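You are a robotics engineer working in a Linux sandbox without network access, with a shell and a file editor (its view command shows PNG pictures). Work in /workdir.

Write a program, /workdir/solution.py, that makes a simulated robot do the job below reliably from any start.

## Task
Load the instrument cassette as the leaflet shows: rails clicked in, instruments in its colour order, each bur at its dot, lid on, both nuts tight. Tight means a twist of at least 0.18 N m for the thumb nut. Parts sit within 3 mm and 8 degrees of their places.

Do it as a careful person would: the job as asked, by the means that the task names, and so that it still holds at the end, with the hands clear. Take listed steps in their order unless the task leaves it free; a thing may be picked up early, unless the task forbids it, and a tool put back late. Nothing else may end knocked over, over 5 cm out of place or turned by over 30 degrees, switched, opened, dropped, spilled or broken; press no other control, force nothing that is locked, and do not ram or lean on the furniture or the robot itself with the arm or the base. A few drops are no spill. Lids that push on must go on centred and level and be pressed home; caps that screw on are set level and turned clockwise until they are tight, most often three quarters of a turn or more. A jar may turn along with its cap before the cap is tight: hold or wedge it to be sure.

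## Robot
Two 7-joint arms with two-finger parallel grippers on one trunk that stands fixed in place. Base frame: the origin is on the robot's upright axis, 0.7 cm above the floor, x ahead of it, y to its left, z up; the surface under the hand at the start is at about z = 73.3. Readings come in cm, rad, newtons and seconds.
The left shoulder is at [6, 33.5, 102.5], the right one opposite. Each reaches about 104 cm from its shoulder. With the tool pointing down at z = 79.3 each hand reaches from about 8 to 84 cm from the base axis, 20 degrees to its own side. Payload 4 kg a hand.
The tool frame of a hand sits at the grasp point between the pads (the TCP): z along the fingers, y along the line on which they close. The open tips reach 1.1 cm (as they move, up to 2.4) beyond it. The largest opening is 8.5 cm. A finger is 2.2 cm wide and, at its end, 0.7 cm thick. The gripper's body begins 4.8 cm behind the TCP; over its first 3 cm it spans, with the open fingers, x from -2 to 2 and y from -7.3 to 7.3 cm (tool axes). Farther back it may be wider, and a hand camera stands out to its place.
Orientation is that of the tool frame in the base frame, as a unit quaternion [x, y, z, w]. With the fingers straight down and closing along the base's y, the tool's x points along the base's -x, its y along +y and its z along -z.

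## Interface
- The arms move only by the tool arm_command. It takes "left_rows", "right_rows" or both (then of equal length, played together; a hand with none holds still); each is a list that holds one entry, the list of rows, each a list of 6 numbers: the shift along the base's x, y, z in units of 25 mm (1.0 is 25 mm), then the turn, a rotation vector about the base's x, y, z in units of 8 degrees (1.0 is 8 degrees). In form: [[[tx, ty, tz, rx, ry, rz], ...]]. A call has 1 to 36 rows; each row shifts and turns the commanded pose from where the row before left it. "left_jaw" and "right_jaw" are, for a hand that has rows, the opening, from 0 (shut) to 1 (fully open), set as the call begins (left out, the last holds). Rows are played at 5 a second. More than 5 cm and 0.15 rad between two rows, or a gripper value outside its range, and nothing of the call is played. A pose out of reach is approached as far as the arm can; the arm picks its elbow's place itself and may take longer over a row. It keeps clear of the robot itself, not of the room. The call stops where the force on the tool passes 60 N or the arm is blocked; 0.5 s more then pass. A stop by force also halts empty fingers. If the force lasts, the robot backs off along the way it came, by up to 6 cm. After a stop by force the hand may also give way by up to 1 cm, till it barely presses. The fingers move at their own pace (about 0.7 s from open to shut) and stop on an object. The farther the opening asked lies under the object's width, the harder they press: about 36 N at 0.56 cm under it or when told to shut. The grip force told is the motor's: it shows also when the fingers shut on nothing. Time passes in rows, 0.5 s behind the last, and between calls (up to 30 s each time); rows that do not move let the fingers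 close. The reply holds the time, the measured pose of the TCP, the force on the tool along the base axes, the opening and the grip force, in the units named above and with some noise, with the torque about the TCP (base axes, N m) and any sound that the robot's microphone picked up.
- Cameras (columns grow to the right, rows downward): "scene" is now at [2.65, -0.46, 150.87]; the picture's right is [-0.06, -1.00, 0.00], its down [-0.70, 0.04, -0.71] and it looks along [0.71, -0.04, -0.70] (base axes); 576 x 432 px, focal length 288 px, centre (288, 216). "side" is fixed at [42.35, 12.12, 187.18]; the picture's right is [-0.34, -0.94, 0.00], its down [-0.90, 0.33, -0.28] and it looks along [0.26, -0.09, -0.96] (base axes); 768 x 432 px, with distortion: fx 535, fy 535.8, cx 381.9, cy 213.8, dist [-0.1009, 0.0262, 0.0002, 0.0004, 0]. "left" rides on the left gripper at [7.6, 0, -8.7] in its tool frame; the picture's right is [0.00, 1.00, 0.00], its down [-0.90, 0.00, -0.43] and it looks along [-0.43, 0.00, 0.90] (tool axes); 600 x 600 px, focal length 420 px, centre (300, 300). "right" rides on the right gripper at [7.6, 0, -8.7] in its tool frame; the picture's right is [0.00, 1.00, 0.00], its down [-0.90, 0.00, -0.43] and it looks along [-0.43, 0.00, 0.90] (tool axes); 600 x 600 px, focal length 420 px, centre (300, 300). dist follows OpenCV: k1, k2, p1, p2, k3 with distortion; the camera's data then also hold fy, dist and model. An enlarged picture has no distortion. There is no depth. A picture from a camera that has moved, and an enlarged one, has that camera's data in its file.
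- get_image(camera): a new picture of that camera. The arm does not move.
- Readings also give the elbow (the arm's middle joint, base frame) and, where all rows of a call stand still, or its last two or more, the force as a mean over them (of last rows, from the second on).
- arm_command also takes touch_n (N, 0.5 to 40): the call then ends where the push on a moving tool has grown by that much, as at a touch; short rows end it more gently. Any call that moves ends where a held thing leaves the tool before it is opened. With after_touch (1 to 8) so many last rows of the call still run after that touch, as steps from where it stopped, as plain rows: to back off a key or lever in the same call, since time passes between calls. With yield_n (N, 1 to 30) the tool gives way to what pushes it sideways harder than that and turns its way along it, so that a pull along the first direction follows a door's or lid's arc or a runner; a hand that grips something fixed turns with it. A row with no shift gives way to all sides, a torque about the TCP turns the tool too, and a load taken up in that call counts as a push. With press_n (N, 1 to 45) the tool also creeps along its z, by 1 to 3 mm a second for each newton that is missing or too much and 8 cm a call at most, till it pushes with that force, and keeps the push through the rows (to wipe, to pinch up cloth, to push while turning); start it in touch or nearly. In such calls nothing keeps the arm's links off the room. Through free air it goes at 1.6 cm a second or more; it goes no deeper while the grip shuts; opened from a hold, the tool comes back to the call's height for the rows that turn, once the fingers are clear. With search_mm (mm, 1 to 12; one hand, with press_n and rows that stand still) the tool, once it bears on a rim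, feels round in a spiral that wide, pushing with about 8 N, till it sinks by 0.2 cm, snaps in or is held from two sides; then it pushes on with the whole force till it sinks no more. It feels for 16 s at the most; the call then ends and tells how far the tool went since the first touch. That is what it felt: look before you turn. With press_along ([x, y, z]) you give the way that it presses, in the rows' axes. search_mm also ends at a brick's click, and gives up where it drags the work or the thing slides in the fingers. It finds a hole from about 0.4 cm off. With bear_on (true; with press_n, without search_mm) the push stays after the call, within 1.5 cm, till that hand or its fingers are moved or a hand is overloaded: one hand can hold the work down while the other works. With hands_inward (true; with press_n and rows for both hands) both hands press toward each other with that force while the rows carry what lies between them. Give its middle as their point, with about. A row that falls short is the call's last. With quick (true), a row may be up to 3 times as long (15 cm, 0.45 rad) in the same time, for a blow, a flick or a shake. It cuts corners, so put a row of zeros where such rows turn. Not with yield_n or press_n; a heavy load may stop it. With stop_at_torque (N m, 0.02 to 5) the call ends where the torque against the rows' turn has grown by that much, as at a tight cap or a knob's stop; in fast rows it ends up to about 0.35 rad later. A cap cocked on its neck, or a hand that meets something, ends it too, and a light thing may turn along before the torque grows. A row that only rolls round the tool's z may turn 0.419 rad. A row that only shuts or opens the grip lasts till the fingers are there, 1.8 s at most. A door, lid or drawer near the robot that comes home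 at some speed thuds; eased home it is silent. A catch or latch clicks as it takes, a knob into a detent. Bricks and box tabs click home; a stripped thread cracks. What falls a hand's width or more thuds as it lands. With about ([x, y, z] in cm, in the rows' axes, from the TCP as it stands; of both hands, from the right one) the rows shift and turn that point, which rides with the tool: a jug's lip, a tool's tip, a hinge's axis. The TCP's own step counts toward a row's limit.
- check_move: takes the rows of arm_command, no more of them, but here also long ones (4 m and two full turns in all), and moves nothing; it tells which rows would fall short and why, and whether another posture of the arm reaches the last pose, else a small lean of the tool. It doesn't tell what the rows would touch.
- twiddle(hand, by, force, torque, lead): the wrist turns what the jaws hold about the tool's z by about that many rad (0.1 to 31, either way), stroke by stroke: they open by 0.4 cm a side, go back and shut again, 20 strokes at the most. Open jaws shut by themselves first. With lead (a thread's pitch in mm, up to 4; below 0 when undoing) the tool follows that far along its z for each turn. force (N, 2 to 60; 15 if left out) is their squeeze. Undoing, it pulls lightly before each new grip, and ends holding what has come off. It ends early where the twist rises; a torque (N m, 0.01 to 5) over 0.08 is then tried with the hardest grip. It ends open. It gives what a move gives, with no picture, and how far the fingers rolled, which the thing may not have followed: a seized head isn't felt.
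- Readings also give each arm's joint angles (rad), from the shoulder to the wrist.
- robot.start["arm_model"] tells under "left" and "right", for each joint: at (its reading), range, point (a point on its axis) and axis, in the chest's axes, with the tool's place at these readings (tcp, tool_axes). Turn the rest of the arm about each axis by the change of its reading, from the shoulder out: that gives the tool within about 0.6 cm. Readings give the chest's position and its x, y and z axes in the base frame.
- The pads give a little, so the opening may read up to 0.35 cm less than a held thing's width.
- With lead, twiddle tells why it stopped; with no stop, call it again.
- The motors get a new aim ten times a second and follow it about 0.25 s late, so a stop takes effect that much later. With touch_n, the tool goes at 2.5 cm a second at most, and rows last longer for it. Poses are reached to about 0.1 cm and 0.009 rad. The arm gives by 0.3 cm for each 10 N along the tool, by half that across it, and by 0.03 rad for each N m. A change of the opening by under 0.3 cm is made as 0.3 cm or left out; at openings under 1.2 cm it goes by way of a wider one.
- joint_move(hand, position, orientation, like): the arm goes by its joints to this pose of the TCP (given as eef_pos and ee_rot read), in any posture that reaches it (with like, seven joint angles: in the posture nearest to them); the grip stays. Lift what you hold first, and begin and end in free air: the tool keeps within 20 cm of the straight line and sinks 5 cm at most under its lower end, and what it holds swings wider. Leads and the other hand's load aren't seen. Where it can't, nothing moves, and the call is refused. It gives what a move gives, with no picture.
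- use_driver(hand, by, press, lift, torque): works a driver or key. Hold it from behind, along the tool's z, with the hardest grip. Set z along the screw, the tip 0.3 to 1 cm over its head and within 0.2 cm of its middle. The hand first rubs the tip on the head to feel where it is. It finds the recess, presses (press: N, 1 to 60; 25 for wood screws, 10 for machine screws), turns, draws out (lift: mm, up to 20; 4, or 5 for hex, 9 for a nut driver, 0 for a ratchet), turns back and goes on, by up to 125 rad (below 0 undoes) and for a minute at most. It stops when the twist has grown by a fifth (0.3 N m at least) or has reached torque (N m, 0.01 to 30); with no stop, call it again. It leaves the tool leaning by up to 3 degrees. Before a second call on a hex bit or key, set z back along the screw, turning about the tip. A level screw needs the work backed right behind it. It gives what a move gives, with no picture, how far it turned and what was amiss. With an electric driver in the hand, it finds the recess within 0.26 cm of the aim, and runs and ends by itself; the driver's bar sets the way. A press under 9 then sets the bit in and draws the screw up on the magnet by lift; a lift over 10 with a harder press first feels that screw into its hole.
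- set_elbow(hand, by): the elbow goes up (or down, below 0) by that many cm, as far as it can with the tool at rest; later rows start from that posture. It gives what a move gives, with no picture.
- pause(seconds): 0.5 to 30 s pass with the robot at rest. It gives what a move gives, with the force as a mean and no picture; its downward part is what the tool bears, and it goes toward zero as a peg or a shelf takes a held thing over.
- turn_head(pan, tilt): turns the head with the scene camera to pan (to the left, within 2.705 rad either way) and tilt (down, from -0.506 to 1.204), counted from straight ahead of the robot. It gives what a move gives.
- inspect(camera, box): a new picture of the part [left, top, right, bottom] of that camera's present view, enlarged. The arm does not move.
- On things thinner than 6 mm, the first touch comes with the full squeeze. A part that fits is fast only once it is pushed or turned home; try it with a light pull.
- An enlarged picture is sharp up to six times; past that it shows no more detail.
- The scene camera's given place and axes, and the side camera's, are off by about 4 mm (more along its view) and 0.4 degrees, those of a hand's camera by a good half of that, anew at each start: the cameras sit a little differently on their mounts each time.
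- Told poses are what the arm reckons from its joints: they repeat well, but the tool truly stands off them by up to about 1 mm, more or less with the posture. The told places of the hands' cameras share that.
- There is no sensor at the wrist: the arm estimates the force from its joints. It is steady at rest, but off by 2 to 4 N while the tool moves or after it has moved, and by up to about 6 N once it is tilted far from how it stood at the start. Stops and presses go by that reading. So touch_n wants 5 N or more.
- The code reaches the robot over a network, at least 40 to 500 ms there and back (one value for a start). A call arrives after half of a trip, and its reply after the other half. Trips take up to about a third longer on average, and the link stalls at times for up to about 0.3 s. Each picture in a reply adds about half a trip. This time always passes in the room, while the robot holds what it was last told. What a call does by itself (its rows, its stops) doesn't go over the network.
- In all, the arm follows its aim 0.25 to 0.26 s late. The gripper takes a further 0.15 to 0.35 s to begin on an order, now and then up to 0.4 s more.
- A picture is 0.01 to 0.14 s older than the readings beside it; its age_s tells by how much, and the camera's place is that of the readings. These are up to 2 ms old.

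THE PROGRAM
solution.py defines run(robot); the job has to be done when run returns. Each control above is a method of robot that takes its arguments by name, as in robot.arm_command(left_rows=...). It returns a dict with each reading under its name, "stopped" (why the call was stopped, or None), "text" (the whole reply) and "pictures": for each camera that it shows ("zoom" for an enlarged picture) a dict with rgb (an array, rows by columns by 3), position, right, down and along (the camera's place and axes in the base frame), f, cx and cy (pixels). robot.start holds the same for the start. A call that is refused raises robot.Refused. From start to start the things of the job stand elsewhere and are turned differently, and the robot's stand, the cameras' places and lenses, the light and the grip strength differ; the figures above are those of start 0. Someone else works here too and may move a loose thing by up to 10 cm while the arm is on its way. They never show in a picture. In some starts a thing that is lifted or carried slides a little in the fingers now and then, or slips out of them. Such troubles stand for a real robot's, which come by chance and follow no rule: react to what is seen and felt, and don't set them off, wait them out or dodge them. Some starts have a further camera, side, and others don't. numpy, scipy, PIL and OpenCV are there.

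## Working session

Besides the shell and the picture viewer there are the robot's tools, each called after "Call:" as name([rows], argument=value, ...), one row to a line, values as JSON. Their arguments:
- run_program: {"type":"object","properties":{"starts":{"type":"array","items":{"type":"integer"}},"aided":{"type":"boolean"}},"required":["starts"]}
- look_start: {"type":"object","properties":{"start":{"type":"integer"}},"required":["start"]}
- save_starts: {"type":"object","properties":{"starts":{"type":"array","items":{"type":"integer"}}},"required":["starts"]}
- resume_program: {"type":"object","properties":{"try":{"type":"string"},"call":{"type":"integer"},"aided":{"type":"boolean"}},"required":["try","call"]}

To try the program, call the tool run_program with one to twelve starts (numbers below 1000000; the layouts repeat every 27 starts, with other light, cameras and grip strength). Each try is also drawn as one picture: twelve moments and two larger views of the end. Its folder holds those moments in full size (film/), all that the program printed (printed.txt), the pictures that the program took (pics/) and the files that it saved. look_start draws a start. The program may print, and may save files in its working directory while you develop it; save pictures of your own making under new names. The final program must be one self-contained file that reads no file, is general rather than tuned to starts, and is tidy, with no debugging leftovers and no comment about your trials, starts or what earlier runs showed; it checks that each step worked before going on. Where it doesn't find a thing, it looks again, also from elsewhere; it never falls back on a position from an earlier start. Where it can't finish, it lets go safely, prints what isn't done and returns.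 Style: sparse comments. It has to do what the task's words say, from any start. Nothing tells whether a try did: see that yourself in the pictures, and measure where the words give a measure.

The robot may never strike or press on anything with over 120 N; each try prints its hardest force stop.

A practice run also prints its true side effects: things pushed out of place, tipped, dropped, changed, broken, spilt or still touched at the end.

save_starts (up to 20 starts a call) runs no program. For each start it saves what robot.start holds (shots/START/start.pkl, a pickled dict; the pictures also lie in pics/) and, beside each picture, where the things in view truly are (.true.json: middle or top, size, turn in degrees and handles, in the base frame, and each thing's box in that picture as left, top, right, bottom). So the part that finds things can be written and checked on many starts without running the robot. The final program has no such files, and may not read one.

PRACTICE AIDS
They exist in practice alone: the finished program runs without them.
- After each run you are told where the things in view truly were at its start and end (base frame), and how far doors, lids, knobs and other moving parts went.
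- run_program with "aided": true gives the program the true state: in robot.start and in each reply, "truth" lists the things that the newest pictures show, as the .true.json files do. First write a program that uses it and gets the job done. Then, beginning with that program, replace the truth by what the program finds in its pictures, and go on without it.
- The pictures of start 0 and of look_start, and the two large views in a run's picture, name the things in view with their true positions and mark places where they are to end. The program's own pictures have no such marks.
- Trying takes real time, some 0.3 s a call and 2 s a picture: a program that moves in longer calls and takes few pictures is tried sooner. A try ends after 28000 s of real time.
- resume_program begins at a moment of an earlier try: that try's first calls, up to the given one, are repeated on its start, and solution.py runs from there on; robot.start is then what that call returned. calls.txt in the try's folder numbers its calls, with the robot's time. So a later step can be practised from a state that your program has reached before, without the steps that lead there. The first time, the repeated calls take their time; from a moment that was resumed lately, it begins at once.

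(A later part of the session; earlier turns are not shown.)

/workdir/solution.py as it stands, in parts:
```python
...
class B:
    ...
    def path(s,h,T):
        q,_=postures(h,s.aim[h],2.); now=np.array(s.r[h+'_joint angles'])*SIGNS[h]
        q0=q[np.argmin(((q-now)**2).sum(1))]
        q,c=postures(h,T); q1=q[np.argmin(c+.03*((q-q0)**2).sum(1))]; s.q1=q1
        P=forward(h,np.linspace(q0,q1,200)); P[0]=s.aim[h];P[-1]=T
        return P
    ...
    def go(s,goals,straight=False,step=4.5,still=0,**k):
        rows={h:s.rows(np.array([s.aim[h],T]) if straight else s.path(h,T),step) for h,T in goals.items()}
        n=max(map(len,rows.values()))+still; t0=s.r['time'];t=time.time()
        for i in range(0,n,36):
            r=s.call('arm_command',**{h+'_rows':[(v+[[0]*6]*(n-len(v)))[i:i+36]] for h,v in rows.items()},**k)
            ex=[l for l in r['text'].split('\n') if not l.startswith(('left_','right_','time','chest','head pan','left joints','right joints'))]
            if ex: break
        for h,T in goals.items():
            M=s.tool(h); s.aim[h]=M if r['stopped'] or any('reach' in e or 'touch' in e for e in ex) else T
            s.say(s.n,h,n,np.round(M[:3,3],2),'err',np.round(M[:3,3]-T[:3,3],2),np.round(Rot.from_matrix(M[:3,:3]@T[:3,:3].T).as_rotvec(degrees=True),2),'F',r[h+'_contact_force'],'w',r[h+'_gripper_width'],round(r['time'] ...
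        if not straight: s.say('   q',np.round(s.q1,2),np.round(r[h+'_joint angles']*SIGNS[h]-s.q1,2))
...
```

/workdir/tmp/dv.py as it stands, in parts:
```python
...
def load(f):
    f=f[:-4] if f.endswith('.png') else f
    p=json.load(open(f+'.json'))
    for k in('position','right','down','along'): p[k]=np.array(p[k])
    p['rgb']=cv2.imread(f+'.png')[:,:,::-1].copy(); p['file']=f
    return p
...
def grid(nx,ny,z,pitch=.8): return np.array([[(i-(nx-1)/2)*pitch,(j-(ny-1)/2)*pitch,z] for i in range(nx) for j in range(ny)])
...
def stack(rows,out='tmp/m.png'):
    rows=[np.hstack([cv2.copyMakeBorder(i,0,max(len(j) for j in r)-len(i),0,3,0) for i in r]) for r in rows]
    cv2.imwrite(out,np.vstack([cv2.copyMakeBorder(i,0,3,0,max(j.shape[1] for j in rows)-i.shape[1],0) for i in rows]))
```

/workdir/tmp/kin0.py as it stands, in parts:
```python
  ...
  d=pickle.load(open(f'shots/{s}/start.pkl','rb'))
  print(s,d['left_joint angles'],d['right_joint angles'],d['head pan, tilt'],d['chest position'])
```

View /workdir/tmp/m.png

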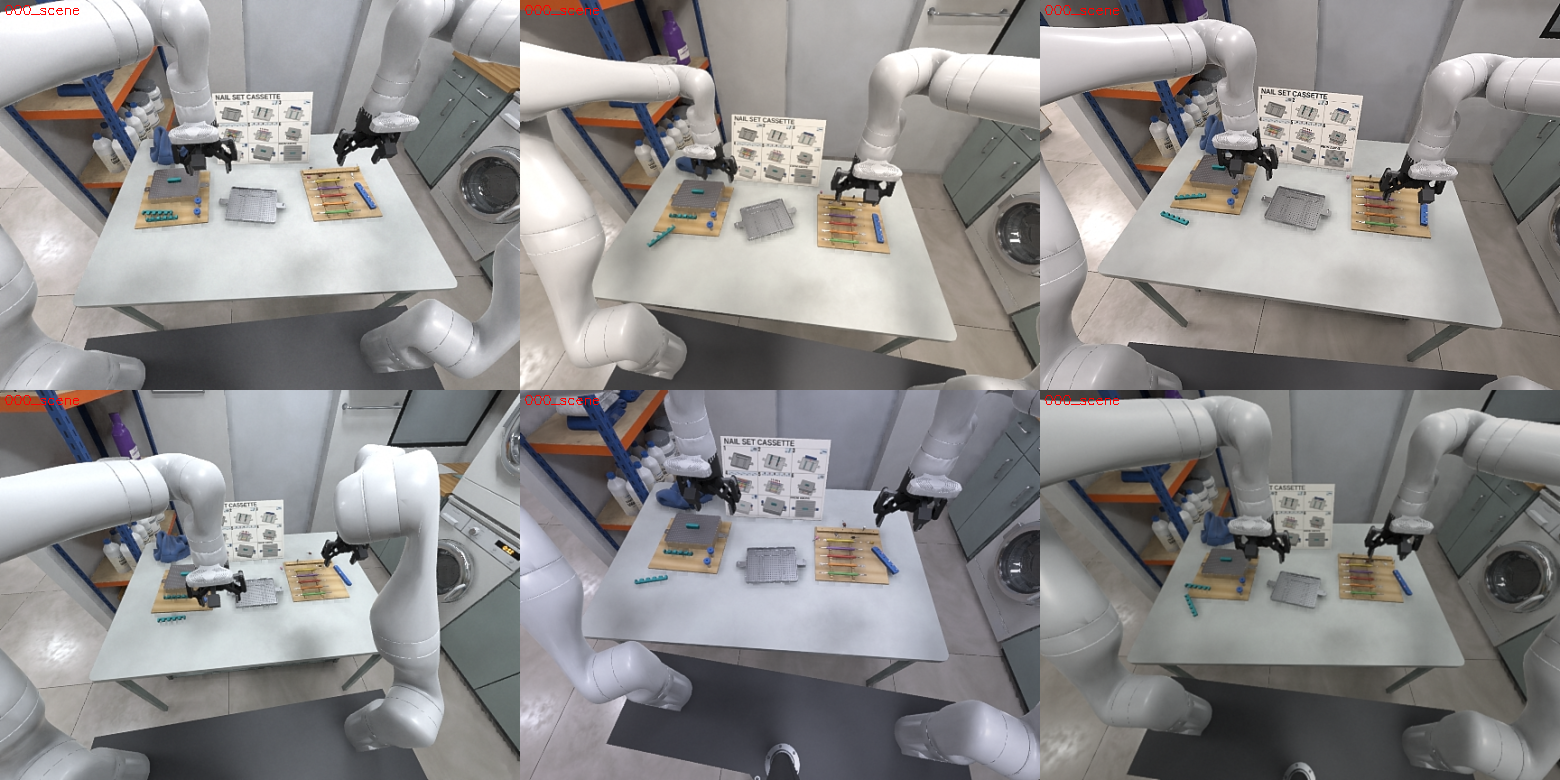

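```bash
cd /workdir && cat > src/a_geometry.py <<'E'
"""Loads the instrument cassette as its leaflet shows.

Lengths are in cm, angles in degrees (joints in rad), poses are 4x4 matrices in the base frame.
"""
import itertools

import cv2
import numpy as np
from scipy import ndimage
from scipy.optimize import least_squares
from scipy.spatial import cKDTree
from scipy.spatial.transform import Rotation, Slerp

inv, norm = np.linalg.inv, np.linalg.norm
UP = np.array([0, 0, 1.])


class Setback(Exception):
    """A step did not go as planned; it may be tried again."""


# ---------------------------------------------------------------- geometry

def shift(x, y, z):
    offset = np.stack(np.broadcast_arrays(x, y, z), -1)
    pose = np.tile(np.eye(4), offset.shape[:-1] + (1, 1))
    pose[..., :3, 3] = offset
    return pose


def turn(axis, degrees):
    angle = np.radians(degrees)
    i, j = {'x': (1, 2), 'y': (2, 0), 'z': (0, 1)}[axis]
    pose = shift(0 * angle, 0, 0)
    pose[..., i, i] = pose[..., j, j] = np.cos(angle)
    pose[..., j, i], pose[..., i, j] = np.sin(angle), -np.sin(angle)
    return pose


def frame(rotation, place):
    pose = shift(*np.moveaxis(np.asarray(place), -1, 0))
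    pose[..., :3, :3] = rotation.as_matrix()
    return pose


def nudge(step):
    """The pose for a shift and a rotation vector, six numbers in all."""
    return frame(Rotation.from_rotvec(step[3:], degrees=True), step[:3])


def raised(pose, height):
    return shift(0, 0, height) @ pose


def apply(pose, points):
    return np.asarray(points) @ pose[..., :3, :3].swapaxes(-1, -2) + pose[..., None, :3, 3]


def unit(vectors):
    return vectors / (norm(vectors, axis=-1, keepdims=True) + 1e-9)


def heading(vector):
    return np.degrees(np.arctan2(vector[1], vector[0]))


def apart(a, b):
    """Distance and angle between poses."""
    cosine = ((a[..., :3, :3] * b[..., :3, :3]).sum((-1, -2)) - 1) / 2
    return norm(a[..., :3, 3] - b[..., :3, 3], axis=-1), np.degrees(np.arccos(np.clip(cosine, -1, 1)))


def every(*choices):
    return [grid.ravel() for grid in np.meshgrid(*choices, indexing='ij')]


DOWN = turn('x', 180)


def box(x, y, z):
    """Corners of a box; each extent is a pair of bounds or half a width."""
    return np.array(list(itertools.product(*((-a, a) if np.isscalar(a) else a for a in (x, y, z)))), float)


def lathe(*profile, sides=24):
    """Points of a body of revolution about z, from pairs of height and radius."""
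    angles = np.arange(sides) * 2 * np.pi / sides
    return np.array([(r * np.cos(a), r * np.sin(a), z) for z, r in profile for a in angles])


class Shape:
    """A rigid body of convex pieces, each a colour and its corner points."""

    def __init__(self, *pieces):
        self.pieces = pieces
        self.points = np.vstack([points for _, points in pieces])
        low, high = (np.array([bound(points, 0) for _, points in pieces]) for bound in (np.min, np.max))
        self.centres, self.halves = (high + low) / 2, (high - low) / 2
        self.middle, self.radius = (high.max(0) + low.min(0)) / 2, norm(high.max(0) - low.min(0)) / 2

    def lowest(self, poses):
        return (poses[..., 2, :3] @ self.points.T).min(-1) + poses[..., 2, 3]

    def gap(self, poses, other, other_pose):
        """Clearance from another shape at each pose, by separating axes of the pieces' boxes."""
        gaps = norm(apply(poses, [self.middle])[:, 0] - apply(other_pose, [other.middle]), axis=1)
        gaps -= self.radius + other.radius
        near = gaps < 5
        u, v = np.broadcast_arrays(poses[near, :3, :3].swapaxes(1, 2), other_pose[:3, :3].T)
        axes = unit(np.concatenate([u, v, np.cross(u[:, :, None], v[:, None]).reshape(-1, 9, 3) + 1e-6], 1))
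        spans = []
        for shape, pose in ((self, poses[near]), (other, other_pose)):
            local = axes @ pose[..., :3, :3]
            spans.append(np.float32([local @ shape.centres.T + axes @ pose[..., :3, 3:], abs(local) @ shape.halves.T]))
        a, b = spans[0][..., None], spans[1][..., None, :]
        gaps[near] = (abs(a[0] - b[0]) - a[1] - b[1]).max(1).min((1, 2))
        return gaps

    def hides(self, pose, eyes, points):
        """Whether the pieces' boxes stand between the eyes and the points."""
        eyes, points = (apply(inv(pose), np.atleast_2d(a))[:, None] for a in (eyes, points))
        ray = points - eyes + 1e-9
        middle, half = (self.centres - eyes) / ray, self.halves / abs(ray)
        enter, leave = (middle - half).max(-1), (middle + half).min(-1)
        return ((enter < leave) & (enter > .05) & (enter < .995)).any(-1)
E
cat > src/b_shapes.py <<'E'


# ---------------------------------------------------------------- the hand and the parts

FULL_OPENING = 8.5


def fingertip(opening):
    """How far the fingertips reach beyond the TCP."""
    return np.sqrt(5.75 ** 2 - (opening / 2 - .57) ** 2) - 3.35


def gripper(opening):
    half, tip = opening / 2, fingertip(opening)
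    finger = [box(1.1, (half, half + .7), (tip - 3.8, tip)),
              box(.7, (half, half + 1.35), (tip - 3.8, tip - .7)),
              box(1.5, (half, half + 2.2), (tip - 5, tip - 3.3)),
              box(2, (half, half + 3.6), (tip - 6.5, tip - 4.1)),
              box(2, (0, max(half + 3.2, 6.2)), (-9.5, tip - 6))]
    body = [box(3.8, 3.8, (-20, -6.4)), box((3, 10), 1.4, (-11.5, -8.3)), box((-5.5, 0), 2, (-12.5, -8)),
            box((0, 8.5), 4.6, (-16.5, -13.4)), box(5, 5, (-36, -14))]
    return Shape(*(('black', piece) for piece in finger + [piece * (1, -1, 1) for piece in finger] + body))


def bur(colour, *head):
    return Shape((colour, lathe(*head)), ('steel', lathe((0, .08), (.08, .15), (1.9, .15), sides=12)))


def instrument(colour):
    along_x = turn('y', 90)
    return Shape((colour, apply(along_x, lathe((-5.5, .35), (-4.8, .5), (4.8, .5), (5.5, .35)))),
                 (None, box(8.6, .35, .15)))


def tooth(x0, x1):
    return np.vstack([box((x0, x1), .6, (.65, 1.55)), box((x0 + .18, x1 - .18), .6, (1.55, 1.8))])


def prism(corners, z):
    return np.array([(x, y, height) for x, y in corners for height in z])


def walls(x, y, z, thick):
    return [(None, piece * (side, side, 1)) for side in (1, -1)
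            for piece in (box((x - thick, x), y, z), box(x, (y - thick, y), z))]


NOTCH_PITCH, HOLE_PITCH, DOT_PITCH, DOT_COUNT = 2.25, 2.1, .8, np.array([18, 22])
FLOOR, RIM, STUD_Y, STUD_TOP, LID_TOP = .5, 1.7, 12.1, 3.6, 3.4

CASSETTE = Shape((None, box(8, 9.6, (0, .8))), *walls(8, 9.6, (0, RIM), .3),
                 *((None, box(1.2, (9.6 * side, 13.3 * side), (0, RIM))) for side in (1, -1)),
                 *((None, box(.3, .3, (RIM, STUD_TOP)) + (0, STUD_Y * side, 0)) for side in (1, -1)))
LID = Shape(('teal', box(.7, 2.5, (LID_TOP, 5.1))), (None, box(8, 9.6, (0, LID_TOP))), (None, box(1.2, 13.3, (0, .3))))
RAIL = Shape(('teal', np.vstack([box(5.7, .6, (.15, .65)), box(5.55, .45, (0, .15))])),
             *(('teal', tooth(max(x - .6, -5.7), min(x + .6, 5.7))) for x in np.arange(-2.5, 3) * NOTCH_PITCH))
BLOCK = Shape(('blue', prism([(6.7, 1.1), (6.7, -1.1), (-6.7, -1.1), (-6.7, .3), (-5.9, 1.1)], (0, 1.5))))
NUT = Shape(('blue', lathe((2.8, 1.25), (4, 1.25))), ('steel', lathe((0, .65), (2.8, .65))))
BURS = {
    'grey': bur('grey', (1.92, .3), (2.12, .5), (2.9, .46), (3.42, .26), (3.52, .1)),
    'gold': bur('gold', (1.85, .25), (2.05, .5), (3.3, .5), (3.55, .35)),
    'white': bur('white', (1.85, .22), (2.3, .42), (2.95, .52), (3.3, .46), (3.5, .2)),
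    'brown': bur('brown', (1.87, .45), (2.05, .65), (3.1, .65), (3.45, .45), (3.6, .15)),
    'pink': bur('pink', (1.87, .4), (1.98, .55), (3.1, .55), (3.42, .4), (3.52, .15)),
    'black': bur('black', (1.9, .35), (2, .51), (2.8, .51), (3.33, .32), (3.57, .1)),
}
E
cat > src/d_arm.py <<'E'


# ---------------------------------------------------------------- the arms

UPPER_ARM, FOREARM, HAND_LENGTH = 42.08, 31.43, 30.95
NEAREST, FARTHEST = 30, 72.8
CAMERA = shift(7.6, 0, -8.7) @ turn('y', -25.5) @ turn('z', 90)
STILL = [0.] * 6


class Arm:
    """Kinematics and motion of one arm."""

    def __init__(self, cell, name):
        self.cell, self.name = cell, name
        self.side = 1 if name == 'left' else -1
        self.signs = np.array([-1, 1, 1, 1, 1, 1, 1] if name == 'left' else [1, 1, -1, 1, -1, 1, -1])
        self.shoulder = np.array([6, 33 * self.side, 0]) + cell.readings['chest position']
        self.home = shift(*self.shoulder + (32, 15 * self.side, -2)) @ turn('z', 25 * self.side) @ DOWN
        self.aim = self.tool
        self.held = self.grip = None

    def reading(self, key):
        return np.array(self.cell.readings[f'{self.name}_{key}'])

    @property
    def tool(self):
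        return frame(Rotation.from_quat(self.reading('ee_rot')), self.reading('eef_pos'))

    @property
    def joints(self):
        return self.reading('joint angles') * self.signs

    @property
    def opening(self):
        return float(self.reading('gripper_width'))

    @property
    def other(self):
        return next(arm for arm in self.cell.arms if arm is not self)

    def bodies(self):
        """The shapes that move with the tool, and their poses in its frame."""
        return [(gripper(self.opening), np.eye(4))] + ([(self.held.shape, self.grip)] if self.held else [])

    def wrist(self, poses):
        return poses[..., :3, 3] - HAND_LENGTH * poses[..., :3, 2] - self.shoulder

    def forward(self, joints):
        pose = shift(*self.shoulder)
        for axis, angle, length in zip('zyzyzyz', np.degrees(joints).T, (0, UPPER_ARM, 0, FOREARM, 0, HAND_LENGTH, 0)):
            pose = pose @ turn(axis, angle) @ shift(0, 0, length)
        return pose @ turn('z', 180)

    def posture(self, poses):
        """The easiest joint angles for each pose and their strain, infinite when out of reach."""
        swivel, flip = every(np.linspace(-.9, .9, 7), (1, -1))
        wrist = self.wrist(poses)[:, None]
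        reach = norm(wrist, axis=-1)
        span, along = np.clip(reach, NEAREST, FARTHEST), unit(wrist)
        bend = np.arccos((span ** 2 - UPPER_ARM ** 2 - FOREARM ** 2) / (2 * UPPER_ARM * FOREARM))
        rise = np.arccos((span ** 2 + UPPER_ARM ** 2 - FOREARM ** 2) / (2 * span * UPPER_ARM))[..., None]
        above = unit(UP - along[..., 2:] * along)
        elbow = along * np.cos(rise) + np.sin(rise) * (
            np.cos(swivel)[:, None] * above + np.sin(swivel)[:, None] * np.cross(along, above))
        q = np.zeros(elbow.shape[:2] + (7,))
        q[..., 0], q[..., 1], q[..., 3] = np.arctan2(elbow[..., 1], elbow[..., 0]), np.arccos(elbow[..., 2]), bend

        def pair(i):
            return (turn('z', np.degrees(q[..., i])) @ turn('y', np.degrees(q[..., i + 1])))[..., :3, :3]

        upper = pair(0)
        forearm = ((along * span[..., None] - UPPER_ARM * elbow)[..., None, :] @ upper)[..., 0, :]
        q[..., 2] = np.arctan2(forearm[..., 1], forearm[..., 0])
        rest = (upper @ pair(2)).swapaxes(-1, -2) @ (poses[:, None, :3, :3] * (-1, -1, 1))
        q[..., 4] = np.arctan2(flip * rest[..., 1, 2], flip * rest[..., 0, 2])
        q[..., 5] = flip * np.arccos(np.clip(rest[..., 2, 2], -1, 1))
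        q[..., 6] = np.arctan2(flip * rest[..., 2, 1], -flip * rest[..., 2, 0])
        excess = np.maximum(0, abs(q) - (2.5, 1.9, 2.5, 2.2, 2.4, 1.75, 2.5))
        strain = swivel ** 2 + .2 * q[..., 2] ** 2 + .15 * q[..., 4] ** 2 + 25 * (excess ** 2).sum(-1)
        strain += 20 * np.maximum(0, .35 - q[..., 1]) ** 2 + .1 * np.maximum(0, reach - 70) ** 2
        best = np.arange(len(q)), strain.argmin(1)
        return q[best], np.where((abs(reach - span)[:, 0] < .01) & (strain[best] < 3), strain[best], np.inf)

    def clearance(self, poses, obstacles, bodies=None):
        return np.min([shape.gap(poses @ offset, *obstacle)
                       for shape, offset in bodies or self.bodies() for obstacle in obstacles], axis=0, initial=99)

    def aloft(self, poses):
        """The poses lifted to where hand and load pass over everything on the table."""
        lowest = np.min([shape.lowest(poses @ offset) for shape, offset in self.bodies()], axis=0)
        poses = raised(poses, np.maximum(0, self.cell.travel_height - lowest))
        wrist = self.wrist(poses)
        level = np.sqrt(np.maximum(np.clip(norm(wrist, axis=1), NEAREST, FARTHEST + .4) ** 2 - wrist[:, 2] ** 2, 1))
        poses[:, :2, 3] += unit(wrist[:, :2]) * level[:, None] - wrist[:, :2]
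        return poses

    def route(self, goal):
        """A path that is nearly straight in the joints and bends toward home where it must."""
        last, home = self.posture(np.array([goal, self.home]))[0]
        t = np.linspace(0, 1, 40)[:, None]
        for detour in (0, .3, .6, 1):
            joints = (1 - t) * self.joints + t * last
            path = self.forward(joints + detour * 4 * t * (1 - t) * (home - joints))
            for end, wanted, weight in ((0, self.aim, 1 - t), (-1, goal, t)):
                error = Rotation.from_matrix(wanted[:3, :3] @ path[end, :3, :3].T).as_rotvec()
                path[:, :3, :3] = Rotation.from_rotvec(weight * error).as_matrix() @ path[:, :3, :3]
                path[:, :3, 3] += weight * (wanted[:3, 3] - path[end, :3, 3])
            path = self.aloft(path)
            gaps = self.clearance(path, self.cell.tall_things() + self.other.obstacles())
            if gaps.min() >= min(2, gaps[0], gaps[-1]) - .3:
                break
        return [*path, goal]

    def obstacles(self):
        return [(shape, self.tool @ offset) for shape, offset in self.bodies()]

    def rows(self, path, pace):
        path = np.array([self.aim, *path])
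        lengths, angles = apart(path[1:], path[:-1])
        clock = np.r_[0, np.cumsum(np.maximum(lengths / pace, angles / min(8, 2 + 4 * pace)) + 1e-6)]
        ticks = np.linspace(0, clock[-1], int(clock[-1]) + 2)
        turns = Slerp(clock, Rotation.from_matrix(path[:, :3, :3]))(ticks)
        places = np.transpose([np.interp(ticks, clock, path[:, i, 3]) for i in range(3)])
        return np.c_[np.diff(places, axis=0) / 2.5, (turns[1:] * turns[:-1].inv()).as_rotvec(degrees=True) / 8].tolist()

    def command(self, rows, **options):
        """Plays the rows; tells why they were cut short, if so."""
        for first in range(0, len(rows), 36):
            reply = self.cell.call('arm_command', **{f'{self.name}_rows': [rows[first:first + 36]]}, **options)
            if reply['stopped'] or 'out of reach' in reply['text']:
                return reply['stopped'] or 'out of reach'
        return None

    def move(self, *path, pace=1.5, **options):
        stopped = self.command(self.rows(path, pace), **options)
        distance, angle = apart(self.tool, path[-1])
        self.aim = self.tool if stopped or distance > 1 or angle > 3 else path[-1]
        if stopped and 'as much as was asked' not in stopped:
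            raise Setback(stopped)
        return bool(stopped)

    def travel(self, goal):
        if self.clearance(self.aloft(goal[None]), self.other.obstacles())[0] < 2.5:
            self.other.travel(self.other.home)
        self.move(*self.route(goal), pace=3 if self.held else 4.5)

    def set_opening(self, opening):
        wait = 2 + int(abs(opening - self.opening) / 2.5)
        self.command([STILL] * wait, **{f'{self.name}_jaw': float(np.clip(opening / FULL_OPENING, 0, 1))})
E
cat > exp/dev0.py <<'E'

import pickle, time
class Cell:
    def __init__(s, robot):
        s.robot=robot; s.readings=dict(robot.start); s.log=[]; s.n=0; s.out=open('out.txt','w'); s.T={}
        s.see(robot.start)
        s.arms=[Arm(s,'left'),Arm(s,'right')]
        s.table=73.3+1; s.travel_height=s.table+8; s.tall=[]
    def see(s,r):
        T={}
        for t in r.get('truth') or []: T.setdefault(t['name'],[]).append(t)
        s.T.update(T)
    def tall_things(s): return s.tall
    def say(s,*a): print(*a,file=s.out,flush=True)
    def call(s,name,tag='',**k):
        t=time.time(); t0=s.readings['time']; r=getattr(s.robot,name)(**k); s.n+=1; s.readings.update(r); s.see(r)
        s.log.append((s.n,name,k,tag,{a:b for a,b in s.readings.items() if a not in('pictures','arm_model')},time.time()-t))
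        if name not in('inspect','get_image'):
            h=k.get('hand') or ('left' if 'left_rows' in k else 'right')
            ex=[l for l in r['text'].split('\n') if not l.startswith(('left_','right_','time','chest','head pan'))]
            s.say(s.n,name[:7],h[0],{a:(len(b[0]) if a.endswith('rows') else b) for a,b in k.items()},r.get(h+'_eef_pos'),'F',r.get(h+'_contact_force'),'w',r.get(h+'_gripper_width'),r.get(h+'_grip_force'),f"{s.readings['time']-t0:.1f}s/{time.time()-t:.1f}",ex)
        return r
    def save(s): pickle.dump(s.log,open('log.pkl','wb'))
    def zoom(s,arm,X,k,tag=''):
        if arm: C=arm.tool@CAMERA;f=420.1;W=H=600
        else:
            p=s.head;W,H=576,432;f=p['f'];C=np.eye(4);C[:3]=np.c_[p['right'],p['down'],p['along'],p['position']]
        x=inv(C)@[*X,1];u,v=f*x[:2]/x[2]+[W/2,H/2];a,b=W/2/k,H/2/k
        u=np.clip(u,a,W-a); v=np.clip(v,b,H-b)
        return s.call('inspect',tag,camera=arm.name if arm else 'scene',box=[float(x) for x in(u-a,v-b,u+a,v+b)])['pictures']['zoom']
    def vantage(s,arm,X,dist,away=None,el=(90,78,66,54)):
        a,e,r=every(np.arange(0,360,30),el,np.arange(0,360,30))
        P=shift(*X)@turn('z',a)@turn('y',90-e)@DOWN@shift(0,0,-dist)@turn('z',r)@turn('x',-12)@inv(CAMERA)
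        q,c=arm.posture(P); c=c+.3*abs(q-arm.joints).max(1)+(max(el)-e)/30
        c[gripper(8.5).lowest(P)<s.travel_height]=np.inf
        if away is not None: c+=5*(unit((P@CAMERA)[:,:3,3]-X)@unit(away-X)>np.cos(np.radians(28)))
        for i in np.argsort(c):
            if arm.clearance(P[i:i+1],s.tall)[0]>2: return P[i]
E
cat src/a_geometry.py src/b_shapes.py src/d_arm.py exp/dev0.py - > solution.py <<'E'

def run(robot):
    c=Cell(robot); L,R=c.arms; t0=time.time()
    try:
        for a in c.arms: a.travel(a.home)
        c.head=p=c.call('get_image','head',camera='scene')['pictures']['scene']
        cas=np.array(c.T['instrument cassette'][0]['centre']); z=c.table=cas[2]-1.8; c.travel_height=z+7.5
        c.tall=[(Shape((None,box((17,35),(-22,22),(0,28)))),shift(cas[0],cas[1],z))]
        X=p['position']+p['along']*(z-p['position'][2])/p['along'][2]
        c.zoom(None,cas+(5,0,0),560/p['f']*.8,'headall')
        c.zoom(None,cas+(22,0,12),560/p['f']*1.8,'leaflet')
        P=lambda n,i=0:np.array(c.T[n][i]['centre'])
        for a,B,names in((L,P('cassette lid')-(8,0,2),[('silicone rail',0),('silicone rail',1),('nut',0)]),(R,P('blunt probe')+(6,-4,0),[('bur block',0),('edge lifter',0)]+[(n,0) for n in c.T if n.endswith(' bur')])):
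            pos={n:P(*n) for n in names if n[0] in c.T}
            if a is L:
                lid=c.T['cassette lid'][0]; pos[('nut',0)]=apply(shift(*lid['centre'])@turn('z',lid['yaw']+90),[(-13.6,-10,-.5)])[0]
            a.travel(c.vantage(a,cas,32)); c.call('get_image','cas',camera=a.name)
            for s in(1,-1): c.zoom(a,apply(a.tool,[(0,s*4.5,0.2)])[0],3.5,'finger')
            a.travel(c.vantage(a,B,40)); c.call('get_image','boardfull',camera=a.name)
            if a is R:
                for dy in(-8,8): c.zoom(a,B+(8,dy,0),2.2,'burs')
            for n,X in sorted(pos.items(),key=lambda kv:kv[1][1]):
                size={'silicone rail':14,'bur block':16,'edge lifter':19,'nut':11}.get(n[0],6); away=None
                for k in range(2):
                    a.travel(c.vantage(a,X,23,away)); away=(a.tool@CAMERA)[:3,3]
                    c.zoom(a,X,min(6,23*600/420/size),n[0])
            a.travel(a.home)
    finally:
        c.save(); print(round(c.readings['time']),round(time.time()-t0),time.strftime('%X',time.gmtime(t0)))
E
python3 - <<E
import pickle,time
exec(open('solution.py').read())
class R: start=pickle.load(open('shots/0/start.pkl','rb'))
import os;os.chdir('tmp')
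c=Cell(R);a=c.arms[0]
print(a.forward(a.joints[None])[0].round(2),a.tool.round(2))
t=time.time();P=c.vantage(a,np.array([67,2,75.]),32);print(time.time()-t,P.round(2),a.posture(P[None]))
print(apart(a.forward(a.posture(P[None])[0]),P))
t=time.time();print(len(a.rows(a.route(a.home),4.5)),time.time()-t); print(CAMERA.round(3))
x=inv(P@CAMERA)@[67,2,75,1];print(420*x[:2]/x[2]+300)
E
```

```text
[[ -1.    -0.    -0.    44.67]
 [ -0.     1.     0.    13.53]
 [  0.     0.    -1.   106.49]
 [  0.     0.     0.     1.  ]] [[ -1.     0.     0.    43.91]
 [  0.     1.     0.    13.61]
 [  0.     0.    -1.   106.78]
 [  0.     0.     0.     1.  ]]
Traceback (most recent call last):
  File "<stdin>", line 7, in <module>
  File "<string>", line 379, in vantage
IndexError: invalid index to scalar variable.
```

```bash
cd /workdir && python3 - <<'E'
for f in('src/d_arm.py','solution.py'):
    s=open(f).read()
    s=s.replace("""        return np.min([shape.gap(poses @ offset, *obstacle)
                       for shape, offset in bodies or self.bodies() for obstacle in obstacles], axis=0, initial=99)
""","""        gaps = np.full(len(poses), np.inf)
        for (shape, offset), obstacle in itertools.product(bodies or self.bodies(), obstacles):
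            gaps = np.minimum(gaps, shape.gap(poses @ offset, *obstacle))
        return gaps
""")
    open(f,'w').write(s)
import pickle,time
exec(open('solution.py').read())
class R: start=pickle.load(open('shots/0/start.pkl','rb'))
import os;os.chdir('tmp')
c=Cell(R);a=c.arms[0]
t=time.time();P=c.vantage(a,np.array([67,2,75.]),32);print(time.time()-t,P.round(2),a.posture(P[None]))
print(apart(a.forward(a.posture(P[None])[0]),P))
t=time.time();print(len(a.rows(a.route(a.home),4.5)),time.time()-t); print(CAMERA.round(3))
x=inv(P@CAMERA)@[67,2,75,1];print(420*x[:2]/x[2]+300)
E
```

```text
0.008978605270385742 [[-0.   -1.   -0.   67.  ]
 [-0.97  0.   -0.23  7.36]
 [ 0.23  0.   -0.97 96.77]
 [ 0.    0.    0.    1.  ]] (array([[-2.93152587e-01,  8.78592398e-01,  9.23765223e-17,
         7.70422382e-01, -2.27778939e-01,  1.42706940e+00,
         1.30299100e+00]]), array([0.00778249]))
(array([2.87590173e-08]), array([0.]))
26 0.0027866363525390625
[[ 0.    -0.903 -0.431  7.6  ]
 [ 1.     0.     0.     0.   ]
 [ 0.    -0.431  0.903 -8.7  ]
 [ 0.     0.     0.     1.   ]]
[300.        210.7262441]
```

Call:
run_program(starts=[0,2,14,18,22,26], aided=true)

```text
start 0: the program ran to its end; ended at 81 s after 65 calls; force stops 0; side effects: none; picture: runs/008_start0/film.png
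truly, at the start (base frame, cm): instrument cassette middle [67.0, 2.4, 75.1], turned -99.0 degrees; tapered bur middle [76.6, -24.4, 74.6], turned 36.0 degrees; diamond bur middle [77.2, -46.1, 73.8], turned 73.0 degrees; ceramic bur middle [75.1, -36.7, 74.5], turned -53.0 degrees; coarse sanding bur middle [79.4, -27.2, 75.9], turned -97.0 degrees; fine sanding bur middle [80.5, -18.8, 75.9], turned -97.0 degrees; polishing bur middle [76.1, -30.8, 74.6], turned -137.0 degrees; bur block middle [62.7, -40.6, 74.9], turned -158.0 degrees; blunt probe middle [65.5, -24.0, 75.3], turned -97.0 degrees; small curette middle [73.4, -25.0, 75.3], turned -97.0 degrees; groove file middle [57.6, -23.0, 75.3], turned -97.0 degrees; edge lifter middle [69.5, -24.5, 75.3], turned -97.0 degrees; packing spatula middle [61.5, -23.5, 75.3], turned -97.0 degrees; cassette lid middle [78.6, 34.8, 76.7], turned -97.0 degrees; silicone rail middle [63.2, 40.3, 75.0], turned -7.0 degrees; silicone rail middle [68.0, 39.7, 75.0], turned -7.0 degrees
truly, at the end (base frame, cm): instrument cassette middle [67.0, 2.4, 75.1], turned -99.0 degrees; tapered bur middle [76.6, -24.4, 74.6], turned 36.0 degrees; diamond bur middle [77.2, -46.1, 73.8], turned 73.0 degrees; ceramic bur middle [75.1, -36.7, 74.5], turned -53.0 degrees; coarse sanding bur middle [79.4, -27.2, 75.9], turned -97.0 degrees; fine sanding bur middle [80.5, -18.8, 75.9], turned -97.0 degrees; polishing bur middle [76.1, -30.8, 74.6], turned -137.0 degrees; bur block middle [62.7, -40.6, 74.9], turned -158.0 degrees; blunt probe middle [65.5, -24.0, 75.3], turned -97.0 degrees; small curette middle [73.4, -25.0, 75.3], turned -97.0 degrees; groove file middle [57.6, -23.0, 75.3], turned -97.0 degrees; edge lifter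 middle [69.5, -24.5, 75.3], turned -97.0 degrees; packing spatula middle [61.5, -23.5, 75.3], turned -97.0 degrees; cassette lid middle [78.6, 34.8, 76.7], turned -97.0 degrees; silicone rail middle [63.2, 40.3, 75.0], turned -7.0 degrees; silicone rail middle [68.0, 39.7, 75.0], turned -7.0 degrees
80 101 22:20:47

start 2: the program ran to its end; ended at 117 s after 65 calls; force stops 0; side effects: none; picture: runs/008_start2/film.png
truly, at the start (base frame, cm): instrument cassette middle [53.9, 2.6, 75.4], turned -88.0 degrees; tapered bur middle [76.6, -21.2, 74.1], turned 19.0 degrees; diamond bur middle [71.5, -41.6, 74.9], turned 177.0 degrees; ceramic bur middle [70.1, -34.7, 74.7], turned 44.0 degrees; coarse sanding bur middle [71.1, -27.5, 75.0], turned 180.0 degrees; fine sanding bur middle [73.4, -20.4, 76.1], turned -90.0 degrees; polishing bur middle [75.9, -31.8, 74.9], turned -150.0 degrees; bur block middle [61.3, -44.7, 75.1], turned 38.0 degrees; blunt probe middle [59.3, -27.5, 75.6], turned -90.0 degrees; small curette middle [67.3, -27.4, 75.6], turned -90.0 degrees; groove file middle [51.3, -27.5, 75.6], turned -90.0 degrees; edge lifter middle [63.3, -27.4, 75.6], turned -90.0 degrees; packing spatula middle [55.3, -27.5, 75.6], turned -90.0 degrees; cassette lid middle [67.0, 33.5, 76.9], turned -90.0 degrees; silicone rail middle [46.6, 38.6, 74.8], turned -179.0 degrees; silicone rail middle [55.8, 36.9, 75.3], turned 0.0 degrees
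truly, at the end (base frame, cm): instrument cassette middle [53.9, 2.6, 75.4], turned -88.0 degrees; tapered bur middle [76.6, -21.2, 74.1], turned 19.0 degrees; diamond bur middle [71.5, -41.6, 74.9], turned 177.0 degrees; ceramic bur middle [70.1, -34.7, 74.7], turned 44.0 degrees; coarse sanding bur middle [71.1, -27.5, 75.0], turned 180.0 degrees; fine sanding bur middle [73.4, -20.4, 76.1], turned -90.0 degrees; polishing bur middle [75.9, -31.8, 74.9], turned -150.0 degrees; bur block middle [61.3, -44.7, 75.1], turned 38.0 degrees; blunt probe middle [59.3, -27.5, 75.6], turned -90.0 degrees; small curette middle [67.3, -27.4, 75.6], turned -90.0 degrees; groove file middle [51.3, -27.5, 75.6], turned -90.0 degrees; edge lifter middle [63.3, -27.4, 75.6], turned -90.0 degrees; packing spatula middle [55.3, -27.5, 75.6], turned -90.0 degrees; cassette lid middle [67.0, 33.5, 76.9], turned -90.0 degrees; silicone rail middle [46.6, 38.6, 74.8], turned -179.0 degrees; silicone rail middle [55.8, 36.9, 75.3], turned 0.0 degrees
117 134 22:21:18

start 14: the program ran to its end; ended at 109 s after 65 calls; force stops 0; side effects: none; picture: runs/008_start14/film.png
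truly, at the start (base frame, cm): instrument cassette middle [64.1, -8.6, 76.7], turned -92.0 degrees; tapered bur middle [80.6, -33.4, 77.4], turned -92.0 degrees; diamond bur middle [89.9, -56.0, 75.4], turned 121.0 degrees; ceramic bur middle [76.0, -47.0, 76.0], turned 61.0 degrees; coarse sanding bur middle [88.8, -42.5, 75.5], turned 146.0 degrees; fine sanding bur middle [78.1, -24.5, 75.4], turned -80.0 degrees; polishing bur middle [77.0, -44.2, 76.2], turned -13.0 degrees; bur block middle [68.4, -53.6, 76.2], turned -169.0 degrees; blunt probe middle [66.3, -35.5, 76.9], turned -92.0 degrees; small curette middle [74.3, -35.9, 76.9], turned -92.0 degrees; groove file middle [58.3, -35.2, 76.9], turned -92.0 degrees; edge lifter middle [70.3, -35.7, 76.9], turned -92.0 degrees; packing spatula middle [62.3, -35.4, 76.9], turned -92.0 degrees; cassette lid middle [76.8, 23.2, 78.2], turned -95.0 degrees; silicone rail middle [54.8, 28.6, 75.5], turned -1.0 degrees; silicone rail middle [65.9, 27.6, 76.6], turned -5.0 degrees
truly, at the end (base frame, cm): instrument cassette middle [64.1, -8.6, 76.7], turned -92.0 degrees; tapered bur middle [80.6, -33.4, 77.4], turned -92.0 degrees; diamond bur middle [89.9, -56.0, 75.4], turned 121.0 degrees; ceramic bur middle [76.0, -47.0, 76.0], turned 61.0 degrees; coarse sanding bur middle [88.8, -42.5, 75.5], turned 146.0 degrees; fine sanding bur middle [78.1, -24.5, 75.4], turned -80.0 degrees; polishing bur middle [77.0, -44.2, 76.2], turned -13.0 degrees; bur block middle [68.4, -53.6, 76.2], turned -169.0 degrees; blunt probe middle [66.3, -35.5, 76.9], turned -92.0 degrees; small curette middle [74.3, -35.9, 76.9], turned -92.0 degrees; groove file middle [58.3, -35.2, 76.9], turned -92.0 degrees; edge lifter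 middle [70.3, -35.7, 76.9], turned -92.0 degrees; packing spatula middle [62.3, -35.4, 76.9], turned -92.0 degrees; cassette lid middle [76.8, 23.2, 78.2], turned -95.0 degrees; silicone rail middle [54.8, 28.6, 75.5], turned -1.0 degrees; silicone rail middle [65.9, 27.6, 76.6], turned -5.0 degrees
109 127 22:20:45

start 18: the program ran to its end; ended at 89 s after 65 calls; force stops 0; side effects: none; picture: runs/008_start18/film.png
truly, at the start (base frame, cm): instrument cassette middle [54.4, 13.7, 76.6], turned -79.0 degrees; tapered bur middle [72.8, -10.5, 76.1], turned 136.0 degrees; diamond bur middle [71.2, -23.3, 76.1], turned -3.0 degrees; ceramic bur middle [76.6, -20.7, 77.4], turned -85.0 degrees; coarse sanding bur middle [81.1, -13.0, 75.5], turned -71.0 degrees; fine sanding bur middle [69.6, -1.7, 76.2], turned -127.0 degrees; polishing bur middle [72.9, -17.7, 76.1], turned -172.0 degrees; bur block middle [62.8, -28.6, 76.4], turned 35.0 degrees; blunt probe middle [61.6, -12.3, 76.8], turned -85.0 degrees; small curette middle [69.5, -11.5, 76.8], turned -85.0 degrees; groove file middle [53.6, -13.0, 76.8], turned -85.0 degrees; edge lifter middle [65.5, -11.9, 76.8], turned -85.0 degrees; packing spatula middle [57.6, -12.7, 76.8], turned -85.0 degrees; cassette lid middle [65.0, 47.7, 78.2], turned -87.0 degrees; silicone rail middle [40.7, 56.2, 75.4], turned -160.0 degrees; silicone rail middle [53.6, 50.5, 76.5], turned 3.0 degrees
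truly, at the end (base frame, cm): instrument cassette middle [54.4, 13.7, 76.6], turned -79.0 degrees; tapered bur middle [72.8, -10.5, 76.1], turned 136.0 degrees; diamond bur middle [71.2, -23.3, 76.1], turned -3.0 degrees; coarse sanding bur middle [81.1, -13.0, 75.5], turned -71.0 degrees; fine sanding bur middle [69.6, -1.7, 76.2], turned -127.0 degrees; polishing bur middle [72.9, -17.7, 76.1], turned -172.0 degrees; bur block middle [62.8, -28.6, 76.4], turned 35.0 degrees; blunt probe middle [61.6, -12.3, 76.8], turned -85.0 degrees; small curette middle [69.5, -11.5, 76.8], turned -85.0 degrees; groove file middle [53.6, -13.0, 76.8], turned -85.0 degrees; edge lifter middle [65.5, -11.9, 76.8], turned -85.0 degrees; packing spatula middle [57.6, -12.7, 76.8], turned -85.0 degrees; cassette lid middle [65.0, 47.7, 78.2], turned -87.0 degrees; silicone rail middle [40.7, 56.2, 75.4], turned -160.0 degrees; silicone rail middle [53.6, 50.5, 76.5], turned 3.0 degrees; thumb nut middle [49.6, 36.8, 77.6], turned -177.0 degrees
89 108 22:21:15

start 22: the program ran to its end; ended at 92 s after 65 calls; force stops 0; side effects: none; picture: runs/008_start22/film.png
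truly, at the start (base frame, cm): instrument cassette middle [56.5, 8.2, 76.5], turned -97.0 degrees; tapered bur middle [78.8, -17.0, 77.2], turned -88.0 degrees; diamond bur middle [77.6, -36.6, 76.0], turned -119.0 degrees; ceramic bur middle [76.3, -31.7, 75.8], turned -48.0 degrees; coarse sanding bur middle [76.4, -22.9, 76.1], turned -6.0 degrees; fine sanding bur middle [75.5, -14.9, 76.0], turned -127.0 degrees; polishing bur middle [76.9, -27.0, 76.0], turned -178.0 degrees; bur block middle [64.9, -38.1, 76.0], turned -160.0 degrees; blunt probe middle [64.7, -20.2, 76.7], turned -88.0 degrees; small curette middle [72.7, -19.9, 76.7], turned -88.0 degrees; groove file middle [56.7, -20.4, 76.7], turned -88.0 degrees; edge lifter middle [68.7, -20.1, 76.7], turned -88.0 degrees; packing spatula middle [60.7, -20.3, 76.7], turned -88.0 degrees; cassette lid middle [66.6, 42.1, 78.0], turned -87.0 degrees; silicone rail middle [43.3, 50.5, 75.7], turned -140.0 degrees; silicone rail middle [52.4, 51.3, 76.1], turned 1.0 degrees
truly, at the end (base frame, cm): instrument cassette middle [56.5, 8.2, 76.5], turned -97.0 degrees; diamond bur middle [77.6, -36.6, 76.0], turned -119.0 degrees; ceramic bur middle [76.3, -31.7, 75.8], turned -48.0 degrees; coarse sanding bur middle [76.4, -22.9, 76.1], turned -6.0 degrees; fine sanding bur middle [75.5, -14.9, 76.0], turned -127.0 degrees; polishing bur middle [76.9, -27.0, 76.0], turned -178.0 degrees; bur block middle [64.9, -38.1, 76.0], turned -160.0 degrees; blunt probe middle [64.7, -20.2, 76.7], turned -88.0 degrees; small curette middle [72.7, -19.9, 76.7], turned -88.0 degrees; groove file middle [56.7, -20.4, 76.7], turned -88.0 degrees; edge lifter middle [68.7, -20.1, 76.7], turned -88.0 degrees; packing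 spatula middle [60.7, -20.3, 76.7], turned -88.0 degrees; cassette lid middle [66.6, 42.1, 78.0], turned -87.0 degrees; silicone rail middle [43.3, 50.5, 75.7], turned -140.0 degrees; silicone rail middle [52.4, 51.3, 76.1], turned 1.0 degrees; thumb nut middle [51.0, 31.4, 77.5], turned -177.0 degrees
92 112 22:20:48

start 26: the program ran to its end; ended at 78 s after 65 calls; force stops 0; side effects: none; picture: runs/008_start26/film.png
truly, at the start (base frame, cm): instrument cassette middle [58.5, -3.4, 76.3], turned -93.0 degrees; tapered bur middle [73.0, -25.8, 76.1], turned -154.0 degrees; diamond bur middle [76.8, -44.6, 75.3], turned 49.0 degrees; ceramic bur middle [67.7, -40.6, 75.6], turned 45.0 degrees; coarse sanding bur middle [74.9, -32.1, 77.1], turned -94.0 degrees; fine sanding bur middle [75.5, -23.8, 77.0], turned -94.0 degrees; polishing bur middle [71.0, -37.8, 75.8], turned -50.0 degrees; bur block middle [59.7, -43.4, 76.0], turned -4.0 degrees; blunt probe middle [60.9, -29.7, 76.5], turned -94.0 degrees; small curette middle [68.8, -30.3, 76.5], turned -94.0 degrees; groove file middle [52.9, -29.1, 76.5], turned -94.0 degrees; edge lifter middle [64.9, -30.0, 76.5], turned -94.0 degrees; packing spatula middle [56.9, -29.4, 76.5], turned -94.0 degrees; cassette lid middle [73.1, 27.8, 77.8], turned -101.0 degrees; silicone rail middle [56.7, 40.0, 75.9], turned 177.0 degrees; silicone rail middle [63.1, 38.5, 75.9], turned 157.0 degrees
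truly, at the end (base frame, cm): instrument cassette middle [58.5, -3.4, 76.3], turned -93.0 degrees; tapered bur middle [73.0, -25.8, 76.1], turned -154.0 degrees; ceramic bur middle [67.7, -40.6, 75.6], turned 45.0 degrees; fine sanding bur middle [75.5, -23.8, 77.0], turned -94.0 degrees; polishing bur middle [71.0, -37.8, 75.8], turned -50.0 degrees; bur block middle [59.7, -43.4, 76.0], turned -4.0 degrees; blunt probe middle [60.9, -29.7, 76.5], turned -94.0 degrees; small curette middle [68.8, -30.3, 76.5], turned -94.0 degrees; groove file middle [52.9, -29.1, 76.5], turned -94.0 degrees; edge lifter middle [64.9, -30.0, 76.5], turned -94.0 degrees; packing spatula middle [56.9, -29.4, 76.5], turned -94.0 degrees; cassette lid middle [73.1, 27.8, 77.8], turned -101.0 degrees; silicone rail middle [56.7, 40.0, 75.9], turned 177.0 degrees; silicone rail middle [63.1, 38.5, 75.9], turned 157.0 degrees; thumb nut middle [55.4, 21.1, 77.3], turned 169.0 degrees; thumb nut middle [60.3, 20.2, 77.3], turned 169.0 degrees
78 98 22:20:48
```

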